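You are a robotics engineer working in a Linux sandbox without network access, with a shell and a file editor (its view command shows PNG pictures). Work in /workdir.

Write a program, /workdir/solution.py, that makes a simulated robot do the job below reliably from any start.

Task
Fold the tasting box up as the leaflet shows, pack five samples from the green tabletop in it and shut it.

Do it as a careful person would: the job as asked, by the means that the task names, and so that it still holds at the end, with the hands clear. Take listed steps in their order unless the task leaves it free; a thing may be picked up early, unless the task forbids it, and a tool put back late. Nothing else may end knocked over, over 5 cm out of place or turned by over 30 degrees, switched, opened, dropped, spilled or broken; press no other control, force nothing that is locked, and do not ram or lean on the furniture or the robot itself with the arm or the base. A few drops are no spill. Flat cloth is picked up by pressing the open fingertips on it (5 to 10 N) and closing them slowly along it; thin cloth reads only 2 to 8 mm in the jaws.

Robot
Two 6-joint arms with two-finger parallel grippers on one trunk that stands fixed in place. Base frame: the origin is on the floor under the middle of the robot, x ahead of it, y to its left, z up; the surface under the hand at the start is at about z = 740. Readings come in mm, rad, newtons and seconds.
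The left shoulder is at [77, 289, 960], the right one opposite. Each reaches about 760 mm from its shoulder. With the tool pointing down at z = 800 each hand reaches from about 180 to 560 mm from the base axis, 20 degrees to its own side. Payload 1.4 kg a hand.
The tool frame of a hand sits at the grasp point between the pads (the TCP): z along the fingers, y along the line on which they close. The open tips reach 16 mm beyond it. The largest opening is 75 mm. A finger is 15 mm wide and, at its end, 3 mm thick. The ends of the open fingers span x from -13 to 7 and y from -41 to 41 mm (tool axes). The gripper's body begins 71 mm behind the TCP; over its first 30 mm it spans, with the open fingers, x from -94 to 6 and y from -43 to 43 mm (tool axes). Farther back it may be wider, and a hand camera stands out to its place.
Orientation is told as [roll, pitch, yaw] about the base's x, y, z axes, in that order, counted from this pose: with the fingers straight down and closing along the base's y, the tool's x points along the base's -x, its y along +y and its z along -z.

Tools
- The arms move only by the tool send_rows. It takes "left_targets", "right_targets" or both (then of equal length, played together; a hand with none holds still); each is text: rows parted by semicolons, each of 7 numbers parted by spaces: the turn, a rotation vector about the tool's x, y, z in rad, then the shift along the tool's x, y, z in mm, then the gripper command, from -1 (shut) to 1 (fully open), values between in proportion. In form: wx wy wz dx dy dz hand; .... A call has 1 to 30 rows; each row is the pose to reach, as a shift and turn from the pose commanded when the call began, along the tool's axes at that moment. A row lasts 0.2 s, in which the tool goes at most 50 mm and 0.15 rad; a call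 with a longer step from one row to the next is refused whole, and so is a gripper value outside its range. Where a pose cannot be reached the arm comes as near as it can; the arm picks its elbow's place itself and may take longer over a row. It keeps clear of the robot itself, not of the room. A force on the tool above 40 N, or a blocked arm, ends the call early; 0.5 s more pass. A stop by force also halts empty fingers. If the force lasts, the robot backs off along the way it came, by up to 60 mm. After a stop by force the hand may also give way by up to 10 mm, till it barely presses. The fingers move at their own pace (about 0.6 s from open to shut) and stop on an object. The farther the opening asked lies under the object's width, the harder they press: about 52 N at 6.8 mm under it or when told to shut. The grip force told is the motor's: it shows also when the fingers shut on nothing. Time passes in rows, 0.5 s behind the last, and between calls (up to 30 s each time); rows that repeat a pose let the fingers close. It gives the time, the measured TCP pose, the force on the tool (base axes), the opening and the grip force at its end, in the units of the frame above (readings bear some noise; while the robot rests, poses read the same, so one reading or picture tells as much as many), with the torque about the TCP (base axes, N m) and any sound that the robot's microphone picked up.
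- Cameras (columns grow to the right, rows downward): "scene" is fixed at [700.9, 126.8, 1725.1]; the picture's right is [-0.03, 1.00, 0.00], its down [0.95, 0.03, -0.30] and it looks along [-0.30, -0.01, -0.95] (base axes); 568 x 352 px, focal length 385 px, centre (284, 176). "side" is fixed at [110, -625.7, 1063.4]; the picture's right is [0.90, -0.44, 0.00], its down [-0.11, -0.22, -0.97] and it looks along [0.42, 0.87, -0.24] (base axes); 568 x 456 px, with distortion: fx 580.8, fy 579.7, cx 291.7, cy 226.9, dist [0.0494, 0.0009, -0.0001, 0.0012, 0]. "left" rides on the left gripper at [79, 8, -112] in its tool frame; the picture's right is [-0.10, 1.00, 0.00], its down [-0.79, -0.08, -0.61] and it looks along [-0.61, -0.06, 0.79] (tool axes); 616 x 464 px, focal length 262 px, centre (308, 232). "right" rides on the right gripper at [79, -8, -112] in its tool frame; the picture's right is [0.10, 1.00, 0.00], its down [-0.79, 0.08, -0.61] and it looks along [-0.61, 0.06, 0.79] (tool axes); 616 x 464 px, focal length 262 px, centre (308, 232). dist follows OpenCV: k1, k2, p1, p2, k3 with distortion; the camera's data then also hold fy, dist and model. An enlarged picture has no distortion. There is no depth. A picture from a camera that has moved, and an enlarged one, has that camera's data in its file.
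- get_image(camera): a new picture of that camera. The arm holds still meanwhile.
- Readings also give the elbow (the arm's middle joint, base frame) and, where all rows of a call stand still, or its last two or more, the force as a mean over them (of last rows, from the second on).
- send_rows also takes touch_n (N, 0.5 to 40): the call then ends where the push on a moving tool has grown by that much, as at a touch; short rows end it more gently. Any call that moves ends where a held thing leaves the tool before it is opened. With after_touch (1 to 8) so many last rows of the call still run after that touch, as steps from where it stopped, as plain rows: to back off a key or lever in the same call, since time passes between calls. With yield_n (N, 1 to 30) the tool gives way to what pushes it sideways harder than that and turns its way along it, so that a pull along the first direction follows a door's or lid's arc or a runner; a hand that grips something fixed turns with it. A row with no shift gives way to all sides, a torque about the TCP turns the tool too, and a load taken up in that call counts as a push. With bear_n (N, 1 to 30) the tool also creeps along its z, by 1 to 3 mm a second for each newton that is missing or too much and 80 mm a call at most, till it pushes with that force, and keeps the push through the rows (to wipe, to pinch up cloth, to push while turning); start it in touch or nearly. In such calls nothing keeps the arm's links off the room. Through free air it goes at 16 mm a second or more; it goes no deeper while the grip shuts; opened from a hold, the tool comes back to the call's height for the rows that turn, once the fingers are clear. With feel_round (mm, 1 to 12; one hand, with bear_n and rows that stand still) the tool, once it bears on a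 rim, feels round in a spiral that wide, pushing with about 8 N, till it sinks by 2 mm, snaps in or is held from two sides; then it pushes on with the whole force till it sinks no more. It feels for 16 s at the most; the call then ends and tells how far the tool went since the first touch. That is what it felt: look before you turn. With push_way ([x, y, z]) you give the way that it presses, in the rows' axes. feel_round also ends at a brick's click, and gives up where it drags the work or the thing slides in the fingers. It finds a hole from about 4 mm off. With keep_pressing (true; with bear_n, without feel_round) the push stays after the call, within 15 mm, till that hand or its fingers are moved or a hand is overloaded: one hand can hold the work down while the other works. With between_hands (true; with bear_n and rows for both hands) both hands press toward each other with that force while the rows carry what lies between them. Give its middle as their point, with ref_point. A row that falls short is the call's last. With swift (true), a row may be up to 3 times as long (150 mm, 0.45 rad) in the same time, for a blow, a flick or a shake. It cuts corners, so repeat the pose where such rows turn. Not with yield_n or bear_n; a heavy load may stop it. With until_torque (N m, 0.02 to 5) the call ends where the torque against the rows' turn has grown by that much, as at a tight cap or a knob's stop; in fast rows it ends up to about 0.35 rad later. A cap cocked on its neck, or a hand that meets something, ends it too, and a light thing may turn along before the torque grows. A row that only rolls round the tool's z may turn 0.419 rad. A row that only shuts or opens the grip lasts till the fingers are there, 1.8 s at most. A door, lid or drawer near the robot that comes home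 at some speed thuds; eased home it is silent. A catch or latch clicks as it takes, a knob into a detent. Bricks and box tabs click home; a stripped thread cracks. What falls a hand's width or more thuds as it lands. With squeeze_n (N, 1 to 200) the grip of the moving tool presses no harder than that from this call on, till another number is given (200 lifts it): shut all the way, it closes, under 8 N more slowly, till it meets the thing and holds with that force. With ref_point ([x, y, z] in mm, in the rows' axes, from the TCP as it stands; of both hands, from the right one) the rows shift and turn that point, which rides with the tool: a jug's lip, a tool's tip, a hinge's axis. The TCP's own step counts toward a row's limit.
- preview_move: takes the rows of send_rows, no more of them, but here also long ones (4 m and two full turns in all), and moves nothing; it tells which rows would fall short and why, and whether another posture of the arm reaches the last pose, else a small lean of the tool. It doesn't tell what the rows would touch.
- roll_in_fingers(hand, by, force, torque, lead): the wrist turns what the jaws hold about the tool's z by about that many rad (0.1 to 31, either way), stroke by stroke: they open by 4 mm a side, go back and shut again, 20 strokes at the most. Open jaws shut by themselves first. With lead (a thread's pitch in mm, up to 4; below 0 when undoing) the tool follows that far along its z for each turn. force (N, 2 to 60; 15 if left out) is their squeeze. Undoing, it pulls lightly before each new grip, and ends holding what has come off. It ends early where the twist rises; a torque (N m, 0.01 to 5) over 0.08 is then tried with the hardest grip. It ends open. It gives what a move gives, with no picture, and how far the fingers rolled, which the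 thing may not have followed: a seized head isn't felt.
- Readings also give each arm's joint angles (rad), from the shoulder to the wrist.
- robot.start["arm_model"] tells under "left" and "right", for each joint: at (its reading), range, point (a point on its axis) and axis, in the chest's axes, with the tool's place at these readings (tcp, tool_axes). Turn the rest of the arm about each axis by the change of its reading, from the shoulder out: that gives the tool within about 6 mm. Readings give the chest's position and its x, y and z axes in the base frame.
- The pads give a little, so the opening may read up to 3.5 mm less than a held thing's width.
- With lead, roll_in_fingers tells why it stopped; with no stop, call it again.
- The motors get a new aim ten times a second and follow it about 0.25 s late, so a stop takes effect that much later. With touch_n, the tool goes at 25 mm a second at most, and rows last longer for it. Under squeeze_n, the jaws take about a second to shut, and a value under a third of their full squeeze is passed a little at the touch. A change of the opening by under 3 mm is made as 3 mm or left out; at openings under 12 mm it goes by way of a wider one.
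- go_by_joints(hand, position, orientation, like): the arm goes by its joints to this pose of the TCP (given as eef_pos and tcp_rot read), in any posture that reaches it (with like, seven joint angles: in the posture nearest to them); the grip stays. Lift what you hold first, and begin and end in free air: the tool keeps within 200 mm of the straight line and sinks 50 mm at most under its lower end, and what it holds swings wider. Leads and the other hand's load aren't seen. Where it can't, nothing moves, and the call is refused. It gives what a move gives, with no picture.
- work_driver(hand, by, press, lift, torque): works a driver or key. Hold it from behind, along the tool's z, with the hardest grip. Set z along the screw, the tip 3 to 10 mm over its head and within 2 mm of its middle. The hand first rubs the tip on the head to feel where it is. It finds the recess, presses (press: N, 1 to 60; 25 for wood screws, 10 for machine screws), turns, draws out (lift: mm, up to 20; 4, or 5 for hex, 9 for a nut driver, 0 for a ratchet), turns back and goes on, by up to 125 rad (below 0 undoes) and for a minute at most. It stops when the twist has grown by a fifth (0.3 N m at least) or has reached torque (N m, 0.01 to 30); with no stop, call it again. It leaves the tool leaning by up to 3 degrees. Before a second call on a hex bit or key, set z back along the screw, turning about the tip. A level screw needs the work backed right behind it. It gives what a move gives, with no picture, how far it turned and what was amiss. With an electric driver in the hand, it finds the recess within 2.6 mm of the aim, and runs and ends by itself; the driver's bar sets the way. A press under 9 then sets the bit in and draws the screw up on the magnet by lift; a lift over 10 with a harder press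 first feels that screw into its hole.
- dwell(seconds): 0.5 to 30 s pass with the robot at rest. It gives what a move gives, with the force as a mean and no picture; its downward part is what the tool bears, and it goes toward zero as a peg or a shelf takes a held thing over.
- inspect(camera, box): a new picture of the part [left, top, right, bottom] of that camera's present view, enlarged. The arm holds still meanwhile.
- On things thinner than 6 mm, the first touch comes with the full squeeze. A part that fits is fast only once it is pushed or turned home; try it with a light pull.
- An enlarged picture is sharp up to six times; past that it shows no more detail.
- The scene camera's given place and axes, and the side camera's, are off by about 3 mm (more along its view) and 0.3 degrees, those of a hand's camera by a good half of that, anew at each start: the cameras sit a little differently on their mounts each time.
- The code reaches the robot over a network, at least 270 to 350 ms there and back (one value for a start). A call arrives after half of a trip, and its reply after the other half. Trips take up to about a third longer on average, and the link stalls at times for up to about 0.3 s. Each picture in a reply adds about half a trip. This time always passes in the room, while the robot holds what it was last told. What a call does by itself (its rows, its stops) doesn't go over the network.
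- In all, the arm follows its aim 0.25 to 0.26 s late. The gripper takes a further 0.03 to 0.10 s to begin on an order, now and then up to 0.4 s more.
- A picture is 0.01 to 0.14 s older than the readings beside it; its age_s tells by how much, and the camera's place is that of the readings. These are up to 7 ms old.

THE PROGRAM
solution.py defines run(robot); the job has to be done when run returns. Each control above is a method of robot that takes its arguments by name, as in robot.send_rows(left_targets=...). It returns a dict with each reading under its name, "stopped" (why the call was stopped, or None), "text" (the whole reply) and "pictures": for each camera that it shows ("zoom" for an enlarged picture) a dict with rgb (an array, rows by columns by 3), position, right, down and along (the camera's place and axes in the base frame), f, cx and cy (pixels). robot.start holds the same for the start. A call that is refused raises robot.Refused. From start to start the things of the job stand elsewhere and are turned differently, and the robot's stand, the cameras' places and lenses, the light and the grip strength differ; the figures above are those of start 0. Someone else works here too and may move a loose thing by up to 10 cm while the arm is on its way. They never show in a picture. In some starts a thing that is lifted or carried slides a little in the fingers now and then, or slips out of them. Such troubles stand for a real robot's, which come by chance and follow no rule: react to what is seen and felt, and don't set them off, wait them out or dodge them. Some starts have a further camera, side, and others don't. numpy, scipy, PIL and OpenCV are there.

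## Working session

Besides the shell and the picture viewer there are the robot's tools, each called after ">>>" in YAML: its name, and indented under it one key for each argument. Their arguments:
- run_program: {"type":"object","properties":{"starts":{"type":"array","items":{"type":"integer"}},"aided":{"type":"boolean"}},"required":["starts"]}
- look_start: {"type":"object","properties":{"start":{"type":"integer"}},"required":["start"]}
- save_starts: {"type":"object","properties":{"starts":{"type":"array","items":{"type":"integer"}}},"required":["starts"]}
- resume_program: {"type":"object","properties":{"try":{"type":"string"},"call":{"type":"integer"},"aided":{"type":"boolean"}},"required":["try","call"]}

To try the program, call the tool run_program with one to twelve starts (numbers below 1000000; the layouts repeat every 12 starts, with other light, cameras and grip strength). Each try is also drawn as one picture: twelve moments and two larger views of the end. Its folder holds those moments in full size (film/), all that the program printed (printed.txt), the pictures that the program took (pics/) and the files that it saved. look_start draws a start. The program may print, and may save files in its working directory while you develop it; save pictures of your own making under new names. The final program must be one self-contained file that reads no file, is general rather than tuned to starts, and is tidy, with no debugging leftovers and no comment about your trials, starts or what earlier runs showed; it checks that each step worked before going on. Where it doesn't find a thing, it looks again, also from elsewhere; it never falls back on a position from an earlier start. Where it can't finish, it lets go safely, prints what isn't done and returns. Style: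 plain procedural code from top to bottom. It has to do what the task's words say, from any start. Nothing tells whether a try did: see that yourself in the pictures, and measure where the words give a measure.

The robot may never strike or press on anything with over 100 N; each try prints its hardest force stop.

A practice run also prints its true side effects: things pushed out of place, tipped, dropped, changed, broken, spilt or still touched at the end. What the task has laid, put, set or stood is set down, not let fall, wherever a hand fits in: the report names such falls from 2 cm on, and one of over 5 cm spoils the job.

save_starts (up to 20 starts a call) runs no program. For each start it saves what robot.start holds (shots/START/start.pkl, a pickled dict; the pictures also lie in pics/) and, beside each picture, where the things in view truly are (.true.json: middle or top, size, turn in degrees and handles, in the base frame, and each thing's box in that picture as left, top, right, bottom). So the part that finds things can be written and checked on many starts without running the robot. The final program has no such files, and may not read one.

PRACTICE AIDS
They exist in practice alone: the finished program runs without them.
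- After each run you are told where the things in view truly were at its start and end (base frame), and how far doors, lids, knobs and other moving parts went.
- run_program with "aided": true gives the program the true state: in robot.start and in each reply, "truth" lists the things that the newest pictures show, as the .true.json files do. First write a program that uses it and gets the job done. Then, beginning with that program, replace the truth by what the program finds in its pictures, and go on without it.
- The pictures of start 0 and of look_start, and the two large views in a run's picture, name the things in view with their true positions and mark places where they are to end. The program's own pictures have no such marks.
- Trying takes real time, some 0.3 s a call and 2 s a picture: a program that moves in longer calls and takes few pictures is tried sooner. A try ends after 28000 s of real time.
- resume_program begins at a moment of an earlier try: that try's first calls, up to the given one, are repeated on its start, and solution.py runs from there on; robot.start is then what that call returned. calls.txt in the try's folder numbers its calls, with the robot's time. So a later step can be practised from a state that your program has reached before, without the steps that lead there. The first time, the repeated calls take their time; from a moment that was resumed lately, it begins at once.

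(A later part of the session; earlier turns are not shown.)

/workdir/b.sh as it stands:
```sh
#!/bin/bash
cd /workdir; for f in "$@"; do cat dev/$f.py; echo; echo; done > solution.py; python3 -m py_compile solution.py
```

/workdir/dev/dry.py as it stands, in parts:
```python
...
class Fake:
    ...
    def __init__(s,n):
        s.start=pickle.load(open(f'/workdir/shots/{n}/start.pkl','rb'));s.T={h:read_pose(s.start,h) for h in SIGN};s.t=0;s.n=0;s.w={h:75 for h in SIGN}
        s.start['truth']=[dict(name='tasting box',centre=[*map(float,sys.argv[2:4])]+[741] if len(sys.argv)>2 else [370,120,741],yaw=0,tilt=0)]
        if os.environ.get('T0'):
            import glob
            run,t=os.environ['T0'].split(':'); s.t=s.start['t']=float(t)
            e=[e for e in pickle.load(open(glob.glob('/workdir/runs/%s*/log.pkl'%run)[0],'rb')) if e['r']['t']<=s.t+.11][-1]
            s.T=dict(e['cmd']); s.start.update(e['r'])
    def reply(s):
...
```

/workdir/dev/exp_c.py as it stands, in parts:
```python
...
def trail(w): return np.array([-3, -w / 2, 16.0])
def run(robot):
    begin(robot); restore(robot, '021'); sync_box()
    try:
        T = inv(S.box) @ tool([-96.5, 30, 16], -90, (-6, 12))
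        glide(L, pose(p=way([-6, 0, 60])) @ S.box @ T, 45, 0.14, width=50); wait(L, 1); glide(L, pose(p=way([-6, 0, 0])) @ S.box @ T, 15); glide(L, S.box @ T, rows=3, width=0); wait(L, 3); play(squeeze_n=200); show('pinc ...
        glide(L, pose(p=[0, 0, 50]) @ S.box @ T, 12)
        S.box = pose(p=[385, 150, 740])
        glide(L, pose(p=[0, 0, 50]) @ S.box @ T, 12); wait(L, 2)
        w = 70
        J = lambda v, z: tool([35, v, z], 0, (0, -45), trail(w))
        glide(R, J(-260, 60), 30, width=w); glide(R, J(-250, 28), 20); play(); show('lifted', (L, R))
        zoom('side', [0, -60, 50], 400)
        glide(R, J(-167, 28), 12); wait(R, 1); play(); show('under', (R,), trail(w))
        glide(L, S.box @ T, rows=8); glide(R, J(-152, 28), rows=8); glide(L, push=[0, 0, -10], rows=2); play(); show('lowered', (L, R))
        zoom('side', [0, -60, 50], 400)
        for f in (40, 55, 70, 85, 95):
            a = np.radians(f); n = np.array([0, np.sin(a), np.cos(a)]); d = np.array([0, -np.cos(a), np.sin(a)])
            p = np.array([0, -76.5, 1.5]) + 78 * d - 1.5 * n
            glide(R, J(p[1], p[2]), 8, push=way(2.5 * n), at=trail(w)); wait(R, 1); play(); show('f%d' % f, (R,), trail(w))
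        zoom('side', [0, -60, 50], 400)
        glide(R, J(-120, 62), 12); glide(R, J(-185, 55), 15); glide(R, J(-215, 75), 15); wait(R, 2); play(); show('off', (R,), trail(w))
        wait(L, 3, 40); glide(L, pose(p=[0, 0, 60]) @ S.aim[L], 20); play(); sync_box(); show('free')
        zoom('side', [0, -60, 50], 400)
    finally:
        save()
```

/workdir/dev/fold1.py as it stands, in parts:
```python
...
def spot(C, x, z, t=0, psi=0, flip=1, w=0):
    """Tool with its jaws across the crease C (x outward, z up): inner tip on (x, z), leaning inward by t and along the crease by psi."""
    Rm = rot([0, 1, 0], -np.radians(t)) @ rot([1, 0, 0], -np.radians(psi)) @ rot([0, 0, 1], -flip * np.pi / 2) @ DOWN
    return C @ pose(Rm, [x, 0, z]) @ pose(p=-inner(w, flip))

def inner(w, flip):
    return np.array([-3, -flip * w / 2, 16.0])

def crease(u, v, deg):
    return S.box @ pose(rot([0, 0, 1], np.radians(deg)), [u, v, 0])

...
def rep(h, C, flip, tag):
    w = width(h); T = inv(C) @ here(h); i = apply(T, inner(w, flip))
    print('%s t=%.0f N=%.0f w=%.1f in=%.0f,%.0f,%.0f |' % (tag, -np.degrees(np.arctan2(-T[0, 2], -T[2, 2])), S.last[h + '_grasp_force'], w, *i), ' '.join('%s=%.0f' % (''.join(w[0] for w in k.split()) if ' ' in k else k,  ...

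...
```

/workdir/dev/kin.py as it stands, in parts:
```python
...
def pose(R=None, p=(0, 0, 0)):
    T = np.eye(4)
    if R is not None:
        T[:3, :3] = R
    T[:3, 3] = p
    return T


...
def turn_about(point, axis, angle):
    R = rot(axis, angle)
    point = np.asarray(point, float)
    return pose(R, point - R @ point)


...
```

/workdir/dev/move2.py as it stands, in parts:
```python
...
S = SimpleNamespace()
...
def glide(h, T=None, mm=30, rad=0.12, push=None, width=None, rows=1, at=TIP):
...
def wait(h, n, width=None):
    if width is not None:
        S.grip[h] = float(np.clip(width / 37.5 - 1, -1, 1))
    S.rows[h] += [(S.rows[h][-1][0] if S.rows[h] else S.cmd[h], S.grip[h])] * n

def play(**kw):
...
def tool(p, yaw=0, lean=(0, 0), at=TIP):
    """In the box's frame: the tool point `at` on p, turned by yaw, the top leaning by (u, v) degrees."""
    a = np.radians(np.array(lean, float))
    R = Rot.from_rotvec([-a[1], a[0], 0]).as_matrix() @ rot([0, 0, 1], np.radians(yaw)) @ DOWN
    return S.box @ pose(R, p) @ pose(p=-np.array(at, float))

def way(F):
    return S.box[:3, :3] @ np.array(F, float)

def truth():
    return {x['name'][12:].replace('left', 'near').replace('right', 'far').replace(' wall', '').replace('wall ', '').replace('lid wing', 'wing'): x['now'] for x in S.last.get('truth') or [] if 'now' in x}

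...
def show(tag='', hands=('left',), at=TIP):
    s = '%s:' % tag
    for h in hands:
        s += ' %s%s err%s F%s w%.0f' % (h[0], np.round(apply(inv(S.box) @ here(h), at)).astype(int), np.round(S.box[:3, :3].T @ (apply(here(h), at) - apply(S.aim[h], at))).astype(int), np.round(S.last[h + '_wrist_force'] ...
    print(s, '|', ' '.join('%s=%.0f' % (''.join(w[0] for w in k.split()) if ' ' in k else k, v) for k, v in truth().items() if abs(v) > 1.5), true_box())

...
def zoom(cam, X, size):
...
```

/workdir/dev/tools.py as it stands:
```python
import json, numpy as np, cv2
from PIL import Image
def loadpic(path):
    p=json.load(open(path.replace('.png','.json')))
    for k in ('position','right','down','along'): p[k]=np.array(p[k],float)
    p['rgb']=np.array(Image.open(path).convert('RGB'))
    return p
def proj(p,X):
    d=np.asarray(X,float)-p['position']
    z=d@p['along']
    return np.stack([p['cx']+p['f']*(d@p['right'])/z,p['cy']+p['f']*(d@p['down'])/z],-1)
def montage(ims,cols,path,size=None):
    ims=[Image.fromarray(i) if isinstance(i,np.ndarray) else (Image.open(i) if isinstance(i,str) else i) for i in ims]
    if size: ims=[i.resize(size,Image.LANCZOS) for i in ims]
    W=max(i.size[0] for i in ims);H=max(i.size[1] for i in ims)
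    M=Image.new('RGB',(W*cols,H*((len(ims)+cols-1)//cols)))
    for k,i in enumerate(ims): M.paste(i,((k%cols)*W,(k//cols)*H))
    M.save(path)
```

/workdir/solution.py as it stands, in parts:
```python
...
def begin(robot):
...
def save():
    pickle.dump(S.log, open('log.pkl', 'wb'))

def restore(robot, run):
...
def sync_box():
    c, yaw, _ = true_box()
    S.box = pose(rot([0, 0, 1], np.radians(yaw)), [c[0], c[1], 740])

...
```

View /tmp/m.png

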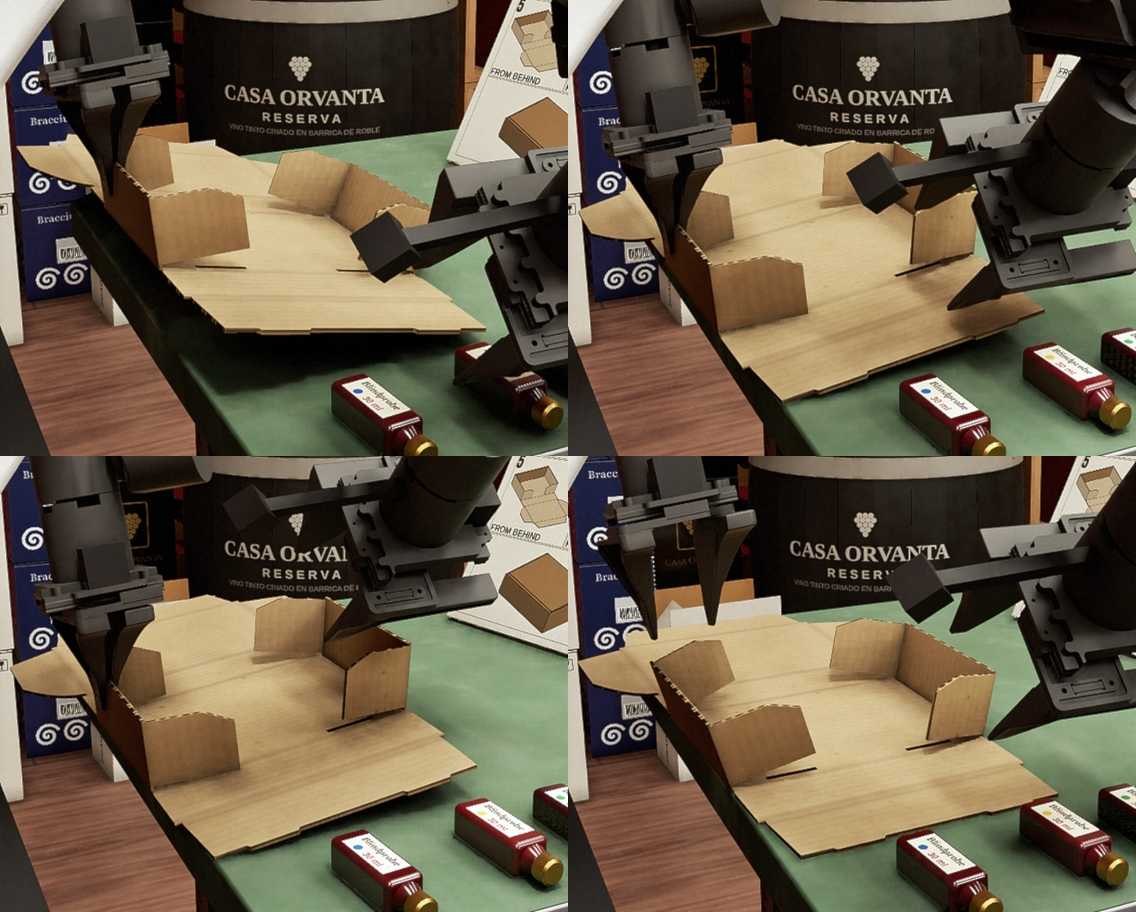

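```bash
cd /workdir
python3 - <<'E'
s=open('/workdir/dev/exp_c.py').read()
a=s.index("        glide(L, pose(p=[0, 0, 50]) @ S.box @ T, 12)\n"); b=s.index("        zoom('side', [0, -60, 50], 400)\n        glide(R, J(-120")
s=s[:a]+"""        U = turn_about([-96.5, 0, 1.5], [0, 1, 0], np.radians(-14)) @ T
        glide(L, pose(p=[0, 0, 60]) @ S.box @ U, 12)
        S.box = pose(p=[400, 150, 740])
        glide(L, pose(p=[0, 0, 60]) @ S.box @ U, 12); wait(L, 2)
        w = 0
        J = lambda v, z: tool([25, v, z], 0, (0, -52), trail(w))
        glide(R, J(-260, 70), 30, width=w); glide(R, J(-240, 38), 20); play(); show('lifted', (L, R))
        glide(R, J(-170, 38), 12); wait(R, 1); play(); show('under', (R,), trail(w))
        zoom('side', [0, -60, 50], 400)
        glide(L, S.box @ T, rows=10); glide(R, J(-148, 36), rows=10); glide(L, push=[0, 0, -10], rows=2); play(); show('lowered', (L, R))
        zoom('side', [0, -60, 50], 400)
        for f in (45, 60, 75, 90):
            a = np.radians(f); n = np.array([0, np.sin(a), np.cos(a)]); d = np.array([0, -np.cos(a), np.sin(a)])
            p = np.array([0, -76.5, 1.5]) + 72 * d - 4.5 * n
            glide(R, J(p[1], p[2]), 8, push=way(3 * n), at=trail(w)); wait(R, 1); play(); show('f%d' % f, (R,), trail(w))
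"""+s[b:]
open('/workdir/dev/exp_c.py','w').write(s)
E
./b.sh kin move2 fold1 exp_c; T0=021:264 python3 dev/dry.py 0 390 181 | grep -v '|'
```

```text
restored at 264.1 264.1
time 288.0999999999999 calls 14
```

>>> resume_program:
  try: "021_start0"
  call: 94
  aided: true

```text
start 0: the program ran to its end; ended at 291 s after 14 calls; force stops 0; side effects: none; picture: runs/023_start0/film.png
truly, at the start (base frame, mm): tasting box middle [419.0, 137.0, 741.0], turned 5.0 degrees; sample middle [547.0, -97.0, 751.0], turned -93.0 degrees; tasting box inside top [418.0, 139.0, 743.0], turned 5.0 degrees; sample middle [363.0, -113.0, 751.0], turned -84.0 degrees; sample middle [502.0, -109.0, 751.0], turned -87.0 degrees; sample middle [447.0, -107.0, 751.0], turned -86.0 degrees; sample middle [621.0, -152.0, 751.0], turned -75.0 degrees; tasting box left side middle [297.0, 127.0, 741.0], turned to -0.0 degrees (shut 90.0, open 0.0); tasting box left front ear middle [306.0, 24.0, 741.0], turned to -0.0 degrees (shut 90.0, open 0.0); tasting box left back ear middle [288.0, 228.0, 741.0], turned to 0.0 degrees (shut 90.0, open 0.0); tasting box front wall middle [427.0, 35.0, 741.0], turned to -0.0 degrees (shut 90.0, open 0.0); tasting box wall top middle [430.0, 6.0, 741.0], turned to 0.0 degrees (shut 90.0, open 0.0); tasting box back wall middle [410.0, 239.0, 741.0], turned to 0.0 degrees (shut 90.0, open 0.0); tasting box inner wall middle [432.0, -22.0, 741.0], turned to 0.0 degrees (shut 90.0, open 0.0); tasting box left lid wing middle [291.0, 329.0, 741.0], turned to 0.0 degrees (shut 90.0, open 0.0); tasting box right side middle [540.0, 147.0, 741.0], turned to -0.0 degrees (shut 90.0, open 0.0)
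truly, at the end (base frame, mm): tasting box middle [394.0, 149.0, 741.0], turned 1.0 degrees; sample middle [547.0, -97.0, 751.0], turned -93.0 degrees; tasting box inside top [393.0, 151.0, 743.0], turned 1.0 degrees; sample middle [363.0, -113.0, 751.0], turned -84.0 degrees; sample middle [502.0, -109.0, 751.0], turned -87.0 degrees; sample middle [447.0, -107.0, 751.0], turned -86.0 degrees; sample middle [621.0, -152.0, 751.0], turned -75.0 degrees; tasting box left back ear middle [315.0, 226.0, 774.0], turned to 79.2 degrees (shut 90.0, open 0.0); tasting box left side middle [290.0, 147.0, 766.0], turned to 73.5 degrees (shut 90.0, open 0.0); tasting box inner wall middle [397.0, -11.0, 742.0], turned to 0.1 degrees (shut 90.0, open 0.0); tasting box wall top middle [396.0, 18.0, 742.0], turned to 0.0 degrees (shut 90.0, open 0.0); tasting box left front ear middle [319.0, 68.0, 774.0], turned to 78.7 degrees (shut 90.0, open 0.0); tasting box front wall middle [396.0, 47.0, 742.0], turned to 0.2 degrees (shut 90.0, open 0.0); tasting box back wall middle [391.0, 251.0, 742.0], turned to 0.1 degrees (shut 90.0, open 0.0); tasting box right front ear middle [469.0, 70.0, 772.0], turned to 75.3 degrees (shut 90.0, open 0.0); tasting box right back ear middle [467.0, 231.0, 772.0], turned to 74.4 degrees (shut 90.0, open 0.0)
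truly, parts that move: tasting box left side turns from 90 (shut) to 0 (open) degrees: -0 at the start, -0 to 91.1 on the way, 73.5 at the end; tasting box left front ear turns from 90 (shut) to 0 (open) degrees: -0 at the start, -0 to 78.8 on the way, 78.7 at the end; tasting box left back ear turns from 90 (shut) to 0 (open) degrees: 0 at the start, 0 to 79.3 on the way, 79.2 at the end; tasting box front wall turns from 90 (shut) to 0 (open) degrees: -0 at the start, -0.1 to 0.2 on the way, 0.2 at the end; tasting box wall top turns from 90 (shut) to 0 (open) degrees: 0 at the start, 0 to 0 on the way, 0 at the end; tasting box back wall turns from 90 (shut) to 0 (open) degrees: 0 at the start, 0 to 0.3 on the way, 0.1 at the end; tasting box inner wall turns from 90 (shut) to 0 (open) degrees: 0 at the start, 0 to 0.1 on the way, 0.1 at the end; tasting box left lid wing turns from 90 (shut) to 0 (open) degrees: 0 at the start, 0 to 0.1 on the way, 0.1 at the end
restored at 264.1 264.1
pinched: l[-100   29   17] err[-3 -1  1] F[-5  1  2] w2 | ns=84 nbe=79 nfe=79 fbe=74 ([387.0, 178.0, 742.0], 3.0, 0)
lifted: l[-105   33   75] err[-5  3 -1] F[-3  5  0] w2 r[  22 -243   32] err[-3 -3 -6] F[ 1 -1  4] w0 | ns=56 nbe=79 nfe=79 ffe=75 ([393.0, 152.0, 775.0], 1.0, 15)
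under: r[  24 -169   40] err[-1  1  2] F[-5 -2  3] w0 | ns=56 nbe=79 ffe=75 nfe=79 ([393.0, 151.0, 776.0], 1.0, 15)
lowered: l[-103   29   16] err[-7 -1  0] F[-3  2 10] w2 r[  25 -149   38] err[ 0 -1  2] F[-6 -3  4] w0 | ns=85 nbe=79 ffe=75 nfe=79 ([393.0, 149.0, 741.0], 1.0, 0)
f45: r[  26 -122   59] err[1 8 9] F[ 1 -1 -4] w0 | ns=85 nbe=79 ffe=75 nfe=79 fs=78 ([393.0, 149.0, 741.0], 1.0, 0)
f60: r[  25 -106   72] err[ 0 10 10] F[-2 -1 -4] w0 | ns=85 nbe=79 ffe=75 nfe=79 fs=78 ([393.0, 149.0, 741.0], 1.0, 0)
f75: r[ 24 -89  79] err[-1 10 10] F[-1 -1 -4] w0 | ns=85 nbe=79 ffe=75 nfe=79 fs=78 ([394.0, 149.0, 741.0], 1.0, 0)
f90: r[ 24 -73  82] err[-1  8  8] F[-8 -4  2] w0 | ns=85 nbe=79 ffe=75 nfe=79 fs=78 ([394.0, 149.0, 741.0], 1.0, 0)
off: r[  20 -216   68] err[-5 -1 -7] F[ 2  1 -4] w0 | ns=85 nbe=79 nfe=79 ffe=75 ([394.0, 149.0, 741.0], 1.0, 0)
free: l[-86  25  82] err[ 4 -8  6] F[-2 -1 -4] w40 | ns=74 nbe=79 nfe=79 ffe=75 fbe=74 ([394.0, 149.0, 741.0], 1.0, 0)
```

```bash
cd /workdir
python3 - <<'E'
s=open('/workdir/dev/exp_c.py').read()
a=s.index("        U = turn_about"); b=s.index("        for f in (45")
s=s[:a]+"""        glide(L, pose(p=[0, 0, 8]) @ S.box @ T, 12)
        S.box = pose(p=[405, 150, 740])
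        glide(L, pose(p=[0, 0, 8]) @ S.box @ T, 12); glide(L, pose(p=[24, 0, 100]) @ S.box @ T, 15); wait(L, 2)
        w = 75
        J = lambda v, z, u=35: tool([u, v, z], 0, (0, -45), trail(w))
        glide(R, J(-270, 70, 5), 30, width=w); glide(R, J(-255, 34, 5), 20); play(); show('lifted', (L, R))
        glide(R, J(-165, 32, 5), 12); wait(R, 1); play(); show('under', (R,), trail(w))
        zoom('side', [0, -60, 50], 400)
        glide(L, S.box @ T, rows=12); glide(R, J(-150, 32), rows=12); glide(L, push=[0, 0, -10], rows=2); play(); show('lowered', (L, R))
        zoom('side', [0, -60, 50], 400)
"""+s[b:]
s=s.replace("- 4.5 * n","- 1.5 * n")
open('/workdir/dev/exp_c.py','w').write(s)
E
./b.sh kin move2 fold1 exp_c; T0=021:264 python3 dev/dry.py 0 390 181 | grep -v '|'
```

```text
restored at 264.1 264.1
time 289.6999999999999 calls 14
```

>>> resume_program:
  try: "021_start0"
  call: 94
  aided: true

```text
start 0: the program ran to its end; ended at 293 s after 14 calls; force stops 0; side effects: none; picture: runs/024_start0/film.png
truly, at the start (base frame, mm): tasting box middle [419.0, 137.0, 741.0], turned 5.0 degrees; sample middle [547.0, -97.0, 751.0], turned -93.0 degrees; tasting box inside top [418.0, 139.0, 743.0], turned 5.0 degrees; sample middle [363.0, -113.0, 751.0], turned -84.0 degrees; sample middle [502.0, -109.0, 751.0], turned -87.0 degrees; sample middle [447.0, -107.0, 751.0], turned -86.0 degrees; sample middle [621.0, -152.0, 751.0], turned -75.0 degrees; tasting box left side middle [297.0, 127.0, 741.0], turned to -0.0 degrees (shut 90.0, open 0.0); tasting box left front ear middle [306.0, 24.0, 741.0], turned to -0.0 degrees (shut 90.0, open 0.0); tasting box left back ear middle [288.0, 228.0, 741.0], turned to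 0.0 degrees (shut 90.0, open 0.0); tasting box front wall middle [427.0, 35.0, 741.0], turned to -0.0 degrees (shut 90.0, open 0.0); tasting box wall top middle [430.0, 6.0, 741.0], turned to 0.0 degrees (shut 90.0, open 0.0); tasting box back wall middle [410.0, 239.0, 741.0], turned to 0.0 degrees (shut 90.0, open 0.0); tasting box inner wall middle [432.0, -22.0, 741.0], turned to 0.0 degrees (shut 90.0, open 0.0); tasting box left lid wing middle [291.0, 329.0, 741.0], turned to 0.0 degrees (shut 90.0, open 0.0); tasting box right side middle [540.0, 147.0, 741.0], turned to -0.0 degrees (shut 90.0, open 0.0)
truly, at the end (base frame, mm): tasting box middle [405.0, 155.0, 742.0], turned 4.0 degrees; sample middle [547.0, -97.0, 751.0], turned -93.0 degrees; tasting box inside top [405.0, 157.0, 743.0], turned 4.0 degrees; sample middle [363.0, -113.0, 751.0], turned -84.0 degrees; sample middle [502.0, -109.0, 751.0], turned -87.0 degrees; sample middle [447.0, -107.0, 751.0], turned -86.0 degrees; sample middle [621.0, -152.0, 751.0], turned -75.0 degrees; tasting box left back ear middle [322.0, 228.0, 774.0], turned to 79.2 degrees (shut 90.0, open 0.0); tasting box left side middle [301.0, 148.0, 766.0], turned to 72.0 degrees (shut 90.0, open 0.0); tasting box inner wall middle [414.0, 16.0, 795.0], turned to 1.3 degrees (shut 90.0, open 0.0); tasting box wall top middle [413.0, 37.0, 776.0], turned to 1.3 degrees (shut 90.0, open 0.0); tasting box left front ear middle [333.0, 71.0, 775.0], turned to 79.1 degrees (shut 90.0, open 0.0); tasting box front wall middle [411.0, 59.0, 758.0], turned to 39.5 degrees (shut 90.0, open 0.0); tasting box back wall middle [398.0, 257.0, 742.0], turned to -0.0 degrees (shut 90.0, open 0.0); tasting box right front ear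 middle [486.0, 80.0, 774.0], turned to 75.6 degrees (shut 90.0, open 0.0); tasting box left lid wing middle [280.0, 350.0, 742.0], turned to 0.2 degrees (shut 90.0, open 0.0)
truly, parts that move: tasting box left side turns from 90 (shut) to 0 (open) degrees: -0 at the start, -0 to 91.1 on the way, 72 at the end; tasting box left front ear turns from 90 (shut) to 0 (open) degrees: -0 at the start, -0 to 88.2 on the way, 79.1 at the end; tasting box left back ear turns from 90 (shut) to 0 (open) degrees: 0 at the start, 0 to 79.3 on the way, 79.2 at the end; tasting box front wall turns from 90 (shut) to 0 (open) degrees: -0 at the start, -0.1 to 81.8 on the way, 39.5 at the end; tasting box wall top turns from 90 (shut) to 0 (open) degrees: 0 at the start, 0 to 8 on the way, 1.3 at the end; tasting box back wall turns from 90 (shut) to 0 (open) degrees: 0 at the start, 0 to 0.5 on the way, -0 at the end; tasting box inner wall turns from 90 (shut) to 0 (open) degrees: 0 at the start, 0 to 6.5 on the way, 1.3 at the end; tasting box left lid wing turns from 90 (shut) to 0 (open) degrees: 0 at the start, 0 to 0.2 on the way, 0.2 at the end
restored at 264.1 264.1
pinched: l[-98  29  22] err[-2 -1  6] F[-6  0  9] w2 | ns=84 nbe=79 nfe=79 fbe=74 ([390.0, 177.0, 741.0], 3.0, 0)
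lifted: l[-75  28 118] err[-3 -2  2] F[-1 -1 -4] w2 r[   1 -233   55] err[-4 -4 -6] F[-1  0  3] w74 | ns=60 nbe=79 nfe=79 ffe=75 ([420.0, 144.0, 798.0], 0.0, 24)
under: r[   3 -165   33] err[-2  0  1] F[-7 -3  3] w74 | ns=60 nbe=79 nfe=79 ffe=75 ([419.0, 144.0, 798.0], 0.0, 24)
lowered: l[-98  31  22] err[-1  1  6] F[ 0  2 20] w2 r[  29 -128   51] err[-6 -5 -8] F[-10  -5   1] w75 | inner=5 ns=86 nbe=79 top=6 front=12 ffe=75 nfe=79 ([407.0, 155.0, 746.0], 4.0, 3)
f45: r[  35 -130   48] err[ 0 -2 -3] F[-1 -4 -5] w75 | ns=84 inner=6 nbe=79 top=8 front=31 ffe=75 nfe=79 fs=78 ([407.0, 155.0, 742.0], 4.0, 0)
f60: r[  35 -114   61] err[ 0  0 -2] F[-3 -4 -4] w75 | ns=84 inner=5 nbe=79 top=7 front=48 ffe=76 nfe=81 fs=77 ([407.0, 155.0, 741.0], 4.0, 0)
f75: r[ 33 -93  74] err[-2  4  3] F[-11  -8  -1] w75 | inner=5 ns=84 nbe=79 top=6 front=67 ffe=82 nfe=86 fs=74 ([407.0, 155.0, 742.0], 4.0, 0)
f90: r[ 32 -75  77] err[-3  3  4] F[-12  -8   1] w75 | inner=4 ns=83 nbe=79 top=6 front=82 ffe=87 nfe=88 fs=74 ([407.0, 155.0, 741.0], 4.0, 0)
off: r[  33 -216   69] err[-2 -1 -6] F[ 8  2 -2] w74 | ns=83 nbe=79 nfe=79 front=40 ffe=76 ([407.0, 155.0, 741.0], 4.0, 0)
free: l[-90  27  82] err[ 5 -4  6] F[ 0  0 -3] w40 | nbe=79 ns=72 nfe=79 front=40 ffe=76 fbe=74 ([405.0, 155.0, 742.0], 4.0, 0)
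```

```bash
cd /workdir
tail -4 runs/024_start0/calls.txt
cat > dev/exp_c.py <<'E'
def lead(w): return np.array([-3, w / 2, 16.0])
def trail(w): return np.array([-3, -w / 2, 16.0])
def run(robot):
    begin(robot); restore(robot, '024'); sync_box()
    try:
        glide(L, tool([-10, 40, 90], 0, (0, 18)), 40, width=0)
        glide(L, tool([-10, 40, 12], 0, (0, 18)), 20); glide(L, tool([-10, 40, 3], 0, (0, 18)), 5); glide(L, push=[0, 0, -18], rows=3)
        glide(R, tool([0, -185, 62], 0, (0, -32), lead(56)), 20, width=56); play(); show('ready', (L, R))
        for v, z, ln, w, F in ((-158, 56, -32, 56, (0, 0)), (-135, 68, -30, 56, (2, 1.5)), (-108, 80, -28, 56, (2.5, 1)), (-80, 86, -25, 56, (4, 0)), (-60, 84, -22, 56, (4, -2)), (-45, 74, -16, 56, (3, -5)),
                            (-41, 60, -8, 56, (1, -7)), (-42, 45, 0, 44, (-1, -7)), (-45, 30, 0, 35, (0, -7)), (-51, 18, 0, 28, (0, -5)), (-58, 12, 0, 21, (0, -3))):
            glide(R, tool([0, v, z], 0, (0, ln), lead(w)), 7, push=way([0, *F]), width=w, at=lead(w)); wait(R, 1); play(); show('%d,%d' % (v, z), (R,), lead(w))
            if z in (60, 18): zoom('side', [0, -60, 40], 300)
        glide(R, tool([0, -73, 12]), 3, width=0); wait(R, 4); play(); show('shut N=%.0f' % S.last['right_grasp_force'], (R,))
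        wait(R, 3, 30); glide(R, tool([0, -73, 80]), 15); glide(R, tool([0, -150, 120], 0, (0, -10)), 30); play(); show('off', (R,))
        zoom('side', [0, -60, 40], 300)
    finally:
        save()
E
./b.sh kin move2 fold1 exp_c; T0=024:293 python3 dev/dry.py 0 405 155 | grep -v '|'
```

```text
105 285.9 s inspect
106 289.8 s send_rows
107 292.5 s send_rows
108 292.8 s inspect
restored at 292.5 292.5Traceback (most recent call last):
  File "/workdir/dev/dry.py", line 45, in <module>
    f=Fake(int(sys.argv[1]));solution.run(f);print('time',f.t,'calls',f.n)
                             ~~~~~~~~~~~~^^^
  File "/workdir/solution.py", line 368, in run
    glide(R, tool([0, v, z], 0, (0, ln), lead(w)), 7, push=way([0, *F]), width=w, at=lead(w)); wait(R, 1); play(); show('%d,%d' % (v, z), (R,), lead(w))
    ~~~~~^^^^^^^^^^^^^^^^^^^^^^^^^^^^^^^^^^^^^^^^^^^^^^^^^^^^^^^^^^^^^^^^^^^^^^^^^^^^^^^^^^^^
  File "/workdir/solution.py", line 170, in glide
    assert m > 0, (h, q, m)
           ^^^^^
AssertionError: ('right', array([0.75264354, 1.40257143, 0.24017101, 1.45267546, 1.48564798,
       0.74430135]), np.float64(-0.3030608388384974))
```

```bash
cd /workdir && sed -i 's/0, (0, ln), lead(w))/0, (-15, ln), lead(w))/; s/tool(\[0, -185, 62\], 0, (0, -32)/tool([0, -185, 62], 0, (-15, -32)/; s/tool(\[0, -73, 12\])/tool([0, -73, 12], 0, (-15, 0))/; s/tool(\[0, -73, 80\])/tool([-15, -73, 75], 0, (-15, 0))/; s/120\], 0, (0, -10))/120], 0, (-15, -10))/' dev/exp_c.py && ./b.sh kin move2 fold1 exp_c; T0=024:293 python3 dev/dry.py 0 405 155 | grep -v '|'
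```

```text
restored at 292.5 292.5
time 322.29999999999995 calls 17
```

>>> resume_program:
  try: "024_start0"
  call: 107
  aided: true

```text
start 0: the program ran to its end; ended at 324 s after 17 calls; force stops 0; side effects: tasting box is still touched; picture: runs/025_start0/film.png
truly, at the start (base frame, mm): tasting box middle [419.0, 137.0, 741.0], turned 5.0 degrees; sample middle [547.0, -97.0, 751.0], turned -93.0 degrees; tasting box inside top [418.0, 139.0, 743.0], turned 5.0 degrees; sample middle [363.0, -113.0, 751.0], turned -84.0 degrees; sample middle [502.0, -109.0, 751.0], turned -87.0 degrees; sample middle [447.0, -107.0, 751.0], turned -86.0 degrees; sample middle [621.0, -152.0, 751.0], turned -75.0 degrees; tasting box left side middle [297.0, 127.0, 741.0], turned to -0.0 degrees (shut 90.0, open 0.0); tasting box left front ear middle [306.0, 24.0, 741.0], turned to -0.0 degrees (shut 90.0, open 0.0); tasting box left back ear middle [288.0, 228.0, 741.0], turned to 0.0 degrees (shut 90.0, open 0.0); tasting box front wall middle [427.0, 35.0, 741.0], turned to -0.0 degrees (shut 90.0, open 0.0); tasting box wall top middle [430.0, 6.0, 741.0], turned to 0.0 degrees (shut 90.0, open 0.0); tasting box back wall middle [410.0, 239.0, 741.0], turned to 0.0 degrees (shut 90.0, open 0.0); tasting box inner wall middle [432.0, -22.0, 741.0], turned to 0.0 degrees (shut 90.0, open 0.0); tasting box left lid wing middle [291.0, 329.0, 741.0], turned to 0.0 degrees (shut 90.0, open 0.0); tasting box right side middle [540.0, 147.0, 741.0], turned to -0.0 degrees (shut 90.0, open 0.0)
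truly, at the end (base frame, mm): tasting box middle [405.0, 155.0, 741.0], turned 4.0 degrees; sample middle [547.0, -97.0, 751.0], turned -93.0 degrees; tasting box inside top [405.0, 157.0, 743.0], turned 4.0 degrees; sample middle [363.0, -113.0, 751.0], turned -84.0 degrees; sample middle [502.0, -109.0, 751.0], turned -87.0 degrees; sample middle [447.0, -107.0, 751.0], turned -86.0 degrees; sample middle [621.0, -152.0, 751.0], turned -75.0 degrees; tasting box back wall middle [398.0, 257.0, 741.0], turned to 0.1 degrees (shut 90.0, open 0.0); tasting box left back ear middle [322.0, 228.0, 775.0], turned to 79.1 degrees (shut 90.0, open 0.0); tasting box inner wall middle [412.0, 52.0, 817.0], turned to 1.5 degrees (shut 90.0, open 0.0); tasting box left side middle [300.0, 148.0, 766.0], turned to 71.2 degrees (shut 90.0, open 0.0); tasting box wall top middle [412.0, 52.0, 788.0], turned to 32.0 degrees (shut 90.0, open 0.0); tasting box right back ear middle [477.0, 241.0, 774.0], turned to 74.3 degrees (shut 90.0, open 0.0); tasting box front wall middle [411.0, 65.0, 763.0], turned to 57.6 degrees (shut 90.0, open 0.0); tasting box right side middle [509.0, 162.0, 766.0], turned to 73.1 degrees (shut 90.0, open 0.0); tasting box left front ear middle [333.0, 72.0, 775.0], turned to 80.4 degrees (shut 90.0, open 0.0)
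truly, parts that move: tasting box left side turns from 90 (shut) to 0 (open) degrees: -0 at the start, -0 to 91.1 on the way, 71.2 at the end; tasting box left front ear turns from 90 (shut) to 0 (open) degrees: -0 at the start, -0 to 139.7 on the way, 80.4 at the end; tasting box left back ear turns from 90 (shut) to 0 (open) degrees: 0 at the start, 0 to 79.3 on the way, 79.1 at the end; tasting box front wall turns from 90 (shut) to 0 (open) degrees: -0 at the start, -0.1 to 101 on the way, 57.6 at the end; tasting box wall top turns from 90 (shut) to 0 (open) degrees: 0 at the start, 0 to 58 on the way, 32 at the end; tasting box back wall turns from 90 (shut) to 0 (open) degrees: 0 at the start, 0 to 0.5 on the way, 0.1 at the end; tasting box inner wall turns from 90 (shut) to 0 (open) degrees: 0 at the start, 0 to 12.8 on the way, 1.5 at the end; tasting box left lid wing turns from 90 (shut) to 0 (open) degrees: 0 at the start, 0 to 0.2 on the way, 0.2 at the end
restored at 292.5 292.5
ready: l[-18  40   0] err[-8  0 -3] F[ 1 -1 20] w0 r[  -3 -209   44] err[-5  0 -3] F[ 7  2 -2] w56 | nbe=79 ns=72 fbe=74 front=40 fs=74 nfe=79 ([405.0, 155.0, 741.0], 4.0, 0)
-158,56: r[  -4 -158   55] err[-4  0 -1] F[-7 -3  3] w56 | nbe=79 ns=72 front=40 fbe=74 fs=74 nfe=79 ([405.0, 155.0, 741.0], 4.0, 0)
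-135,68: r[   1 -124   76] err[ 1 11  8] F[ 0 -1 -4] w56 | top=2 nbe=79 front=58 ns=72 fbe=74 nfe=79 ffe=78 ([405.0, 155.0, 741.0], 4.0, 0)
-108,80: r[   2 -100   89] err[2 8 9] F[-7 -5  1] w56 | inner=2 top=3 nbe=79 front=73 ns=71 fbe=74 nfe=83 ffe=84 ([405.0, 155.0, 741.0], 4.0, 0)
-80,86: r[  2 -71  92] err[2 9 6] F[-7 -8  0] w56 | inner=4 top=5 nbe=79 front=91 ns=70 nfe=92 ffe=92 fbe=74 ([405.0, 155.0, 741.0], 4.0, 0)
-60,84: r[  1 -54  88] err[1 6 4] F[ -6 -10   2] w56 | inner=9 top=12 front=96 nbe=79 ns=70 nfe=110 ffe=113 fbe=74 ([405.0, 155.0, 741.0], 4.0, 0)
-45,74: r[  1 -38  76] err[1 7 2] F[ -6 -10   4] w56 | top=33 inner=13 front=100 nbe=79 ns=68 nfe=123 ffe=127 fbe=74 ([405.0, 155.0, 741.0], 4.0, 0)
-41,60: r[  1 -32  66] err[1 9 6] F[-6 -8  7] w56 | top=47 inner=13 front=101 nbe=79 nfe=132 ns=69 ffe=132 fbe=74 ([405.0, 155.0, 741.0], 4.0, 0)
-42,45: r[  1 -35  64] err[ 1  7 19] F[-7 -9 11] w44 | top=50 inner=12 front=101 nbe=79 ns=71 nfe=133 ffe=133 fbe=74 ([405.0, 155.0, 741.0], 4.0, 0)
-45,30: r[  1 -36  61] err[ 1  9 31] F[ 0 -1 19] w35 | top=52 inner=12 front=101 nbe=79 ns=72 nfe=135 ffe=135 fbe=74 ([405.0, 155.0, 741.0], 4.0, 0)
-51,18: r[  1 -36  59] err[ 1 15 41] F[ 1  2 21] w28 | inner=12 top=54 front=101 nbe=79 ns=73 nfe=137 ffe=137 fbe=74 ([405.0, 155.0, 741.0], 4.0, 0)
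-58,12: r[  2 -37  60] err[ 2 21 48] F[ 1  4 16] w21 | inner=12 top=56 front=101 nbe=79 ns=74 nfe=139 ffe=139 fbe=74 ([405.0, 155.0, 741.0], 4.0, 0)
shut N=40: r[  4 -39  60] err[ 4 34 48] F[ 1  5 11] w0 | inner=11 top=58 front=100 nbe=79 ns=74 nfe=140 ffe=140 fbe=74 ([405.0, 155.0, 741.0], 4.0, 0)
off: r[  -2 -153  117] err[-2 -3 -3] F[8 6 1] w30 | nbe=79 ns=71 top=32 fbe=74 front=58 fs=73 nfe=80 ([405.0, 155.0, 741.0], 4.0, 0)
```

```bash
cd /workdir && python3 -c "
import sys,glob;sys.path.insert(0,'dev')
from tools import *
f=sorted(glob.glob('runs/025_start0/pics/*zoom.png'))[-3:];print(f);montage(f,3,'/tmp/m.png',(568,456))"
```

```text
['runs/025_start0/pics/156_zoom.png', 'runs/025_start0/pics/161_zoom.png', 'runs/025_start0/pics/165_zoom.png']
```

View /tmp/m.png

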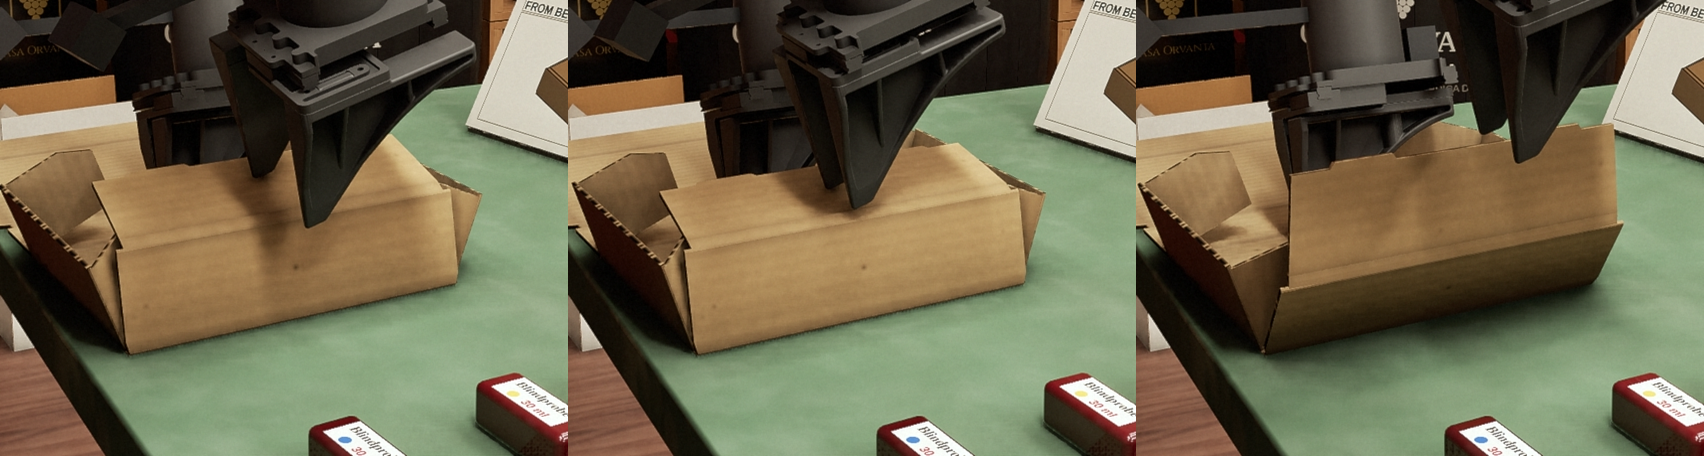

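```bash
cd /workdir
sed -n '/^def run/,$p' runs/016_start0/solution.py; sed -n '/^def run/,$p' runs/017_start0/solution.py; tail -3 runs/016_start0/calls.txt; cat runs/016_start0/printed.txt | cut -c1-120
```

```text
def run(robot):
    begin(robot); restore(robot, '015'); sync_box()
    try:
        glide(L, pose(p=[0, 0, 70]) @ S.aim[L], 20)
        glide(L, spot(crease(-96.5, 10, 180), -8, 70, 0, 0, -1, 67), 40, width=67)
        bite(L, crease(-96.5, 10, 180), -1, 51, (12, 20, 26)); sync_box()
        bite(L, crease(-96.5, 10, 180), -1, 51, (15, 30, 42)); sync_box()
        clamp(L, crease(-96.5, 10, 180), -1, 50, -24); sync_box()
    finally:
        save()


def run(robot):
    begin(robot); restore(robot, '016'); sync_box()
    try:
        hold(78, -168, 20, (3, -32))
        ear(L, -1, -1, True, 148); sync_box()
        ear(L, -1, 1, True, 148); sync_box()
        glide(R, rows=2); glide(R, pose(p=[0, 0, 60]) @ S.aim[R]); hold(-75, -168, -45, (-25, -25))
        ear(L, 1, 1, False, 140); sync_box()
        glide(L, tool([70, -20, 85], 0), 45, .14); ear(L, 1, -1, False, 140, 18); sync_box()
        glide(R, rows=2); glide(R, pose(p=[0, 0, 60]) @ S.aim[R]); play(); zoom('side', [0, 0, 20], 400)
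    finally:
        save()


73 177.4 s send_rows
74 181.7 s send_rows
75 186.2 s send_rows
restored at 132.9 132.9
down t=-1 N=0 w=65.5 in=-2,-4,1 |  ([404.0, 134.0, 741.0], 0.0, 0)
squeeze t=-2 N=14 w=50.5 in=-0,-4,0 |  ([403.0, 134.0, 741.0], 0.0, 0)
t12 t=12 N=12 w=50.0 in=-1,-4,1 | ns=15 ([403.0, 134.0, 741.0], 0.0, 0)
t20 t=19 N=11 w=49.8 in=-2,-3,1 | ns=23 ([403.0, 134.0, 741.0], 0.0, 0)
t26 t=26 N=13 w=46.8 in=1,-4,1 | ns=29 fs=78 ([403.0, 134.0, 741.0], 0.0, 0)
open t=5 N=0 w=70.0 in=-8,-3,8 | ns=11 ([405.0, 134.0, 741.0], 0.0, 0)
down t=-1 N=0 w=66.8 in=-2,-3,2 | ns=11 ([405.0, 134.0, 741.0], 0.0, 0)
squeeze t=-2 N=11 w=50.2 in=-1,-4,0 | ns=11 ([404.0, 133.0, 741.0], 0.0, 0)
t15 t=14 N=12 w=49.0 in=-1,-4,1 | ns=28 ([404.0, 133.0, 741.0], 0.0, 0)
t30 t=30 N=10 w=47.0 in=-0,-4,1 | ns=44 fs=78 ([404.0, 133.0, 741.0], 0.0, 0)
t42 t=42 N=12 w=46.2 in=0,-3,2 | ns=56 fs=78 ([404.0, 133.0, 741.0], 0.0, 0)
open t=5 N=0 w=70.2 in=-8,-3,8 | ns=26 ([404.0, 133.0, 742.0], 0.0, 0)
squeeze t=1 N=18 w=43.0 in=3,-4,2 | ns=28 ([401.0, 132.0, 741.0], 0.0, 0)
pinch t=-2 N=9 w=3.0 in=-9,0,11 | ns=86 fs=77 ([410.0, 131.0, 741.0], 1.0, 0)
lean t=48 N=8 w=3.0 in=-14,-2,7 | ns=136 nbe=-2 nfe=-2 fs=77 ([409.0, 131.0, 741.0], 1.0, 0)
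left t=-7 N=0 w=39.8 in=-26,3,79 | ns=73 fs=77 ([406.0, 130.0, 742.0], 2.0, 0)
```

```bash
cd /workdir && cat >> dev/fold1.py <<'E'

def squash(h, C, flip, L, rest, w_end=20, t_end=25, press=20, verbose=True):
    r = np.radians(rest); xe = L * np.cos(r) + 1.5 * np.sin(r); d = 75 - xe
    I = lambda w: inner(w, flip)
    glide(h, spot(C, -d + 10, max(20, L * np.sin(r) + 12), -1, 0, flip, 75), 20, width=75); wait(h, 1)
    glide(h, spot(C, -d + 10, 7, -1, 0, flip, 75), 10); glide(h, spot(C, -d + 8, 5, -1, 0, flip, 75), 3); glide(h, spot(C, -d - 2, 4, -1, 0, flip, 75), 4)
    glide(h, spot(C, -d - 2, 1, -1, 0, flip, 75), push=[0, 0, -press], at=I(75), rows=2); wait(h, 1); play(squeeze_n=200); rep(h, C, flip, 'placed')
    path = []
    for t in np.linspace(0, t_end, 7)[1:]:
        a = np.radians(t); e0 = np.arctan2(L * np.sin(r) - 1.5, 75); e = e0 + a
        s = d * np.cos(e) + np.sqrt(L * L - (d * np.sin(e)) ** 2) if d * np.sin(e) < L and rest < 60 else None
        path.append((t, (s * np.cos(e0) if s else 75 - t) - 3))
    path += [(t_end, w) for w in np.linspace(path[-1][1], w_end, 8)[1:]]
    for k, (t, w) in enumerate(path):
        glide(h, spot(C, -d - 2, 1, t, 0, flip, w), 10, 0.1, push=[0, 0, -press], at=I(w), width=w)
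        if verbose and k in (2, 5, 8): play(); rep(h, C, flip, 't%.0f w%.0f' % (t, w))
    wait(h, 4); play(); rep(h, C, flip, 'shut')
    for t, w in zip(np.linspace(t_end, 0, 6)[1:], np.linspace(w_end, 75, 6)[1:]):
        glide(h, spot(C, -d - 2, 1, t, 0, flip, w), 15, 0.12, push=[0, 0, -press / 3], at=I(w), width=w)
    glide(h, spot(C, -d - 2, 8, 0, 0, flip, 75), rows=2); glide(h, spot(C, -d + 6, 66, 0, 0, flip, 75), 20); play(); rep(h, C, flip, 'left')
E
cat > dev/exp_c.py <<'E'
def run(robot):
    begin(robot); restore(robot, '016'); sync_box()
    try:
        for k in range(2):
            squash(L, crease(-96.5, 0, 180), -1, 51, truth()['near side']); sync_box()
        zoom('side', [0, -60, 40], 300)
    finally:
        save()
E
./b.sh kin move2 fold1 exp_c; sed -n 50,66p runs/016_start0/calls.txt; python3 - <<'E'
s=open('/workdir/dev/dry.py').read()
s=s.replace("yaw=0,tilt=0)]","yaw=0,tilt=0)]\n        if os.environ.get('RHO'): s.start['truth']+=[dict(name='tasting box '+n,now=float(os.environ['RHO'])) for n in ('left side','right side')]")
s=s.replace("s.start.update(e['r'])","s.start.update({k:v for k,v in e['r'].items() if k!='truth' or len(sys.argv)<3})")
open('/workdir/dev/dry.py','w').write(s)
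E
RHO=11 T0=016:146 python3 dev/dry.py 0 405 134 | grep -v '|'
```

```text
50 111.6 s inspect
51 114.2 s send_rows
52 116.7 s send_rows
53 119.5 s send_rows
54 122.0 s send_rows
55 124.0 s send_rows
56 126.1 s send_rows
57 128.0 s send_rows
58 130.4 s send_rows
59 132.9 s send_rows
60 138.6 s send_rows
61 141.0 s send_rows
62 142.9 s send_rows
63 144.3 s send_rows
64 146.3 s send_rows
65 148.8 s send_rows
66 151.4 s send_rows
restored at 144.3 144.3
time 172.79999999999993 calls 13
```

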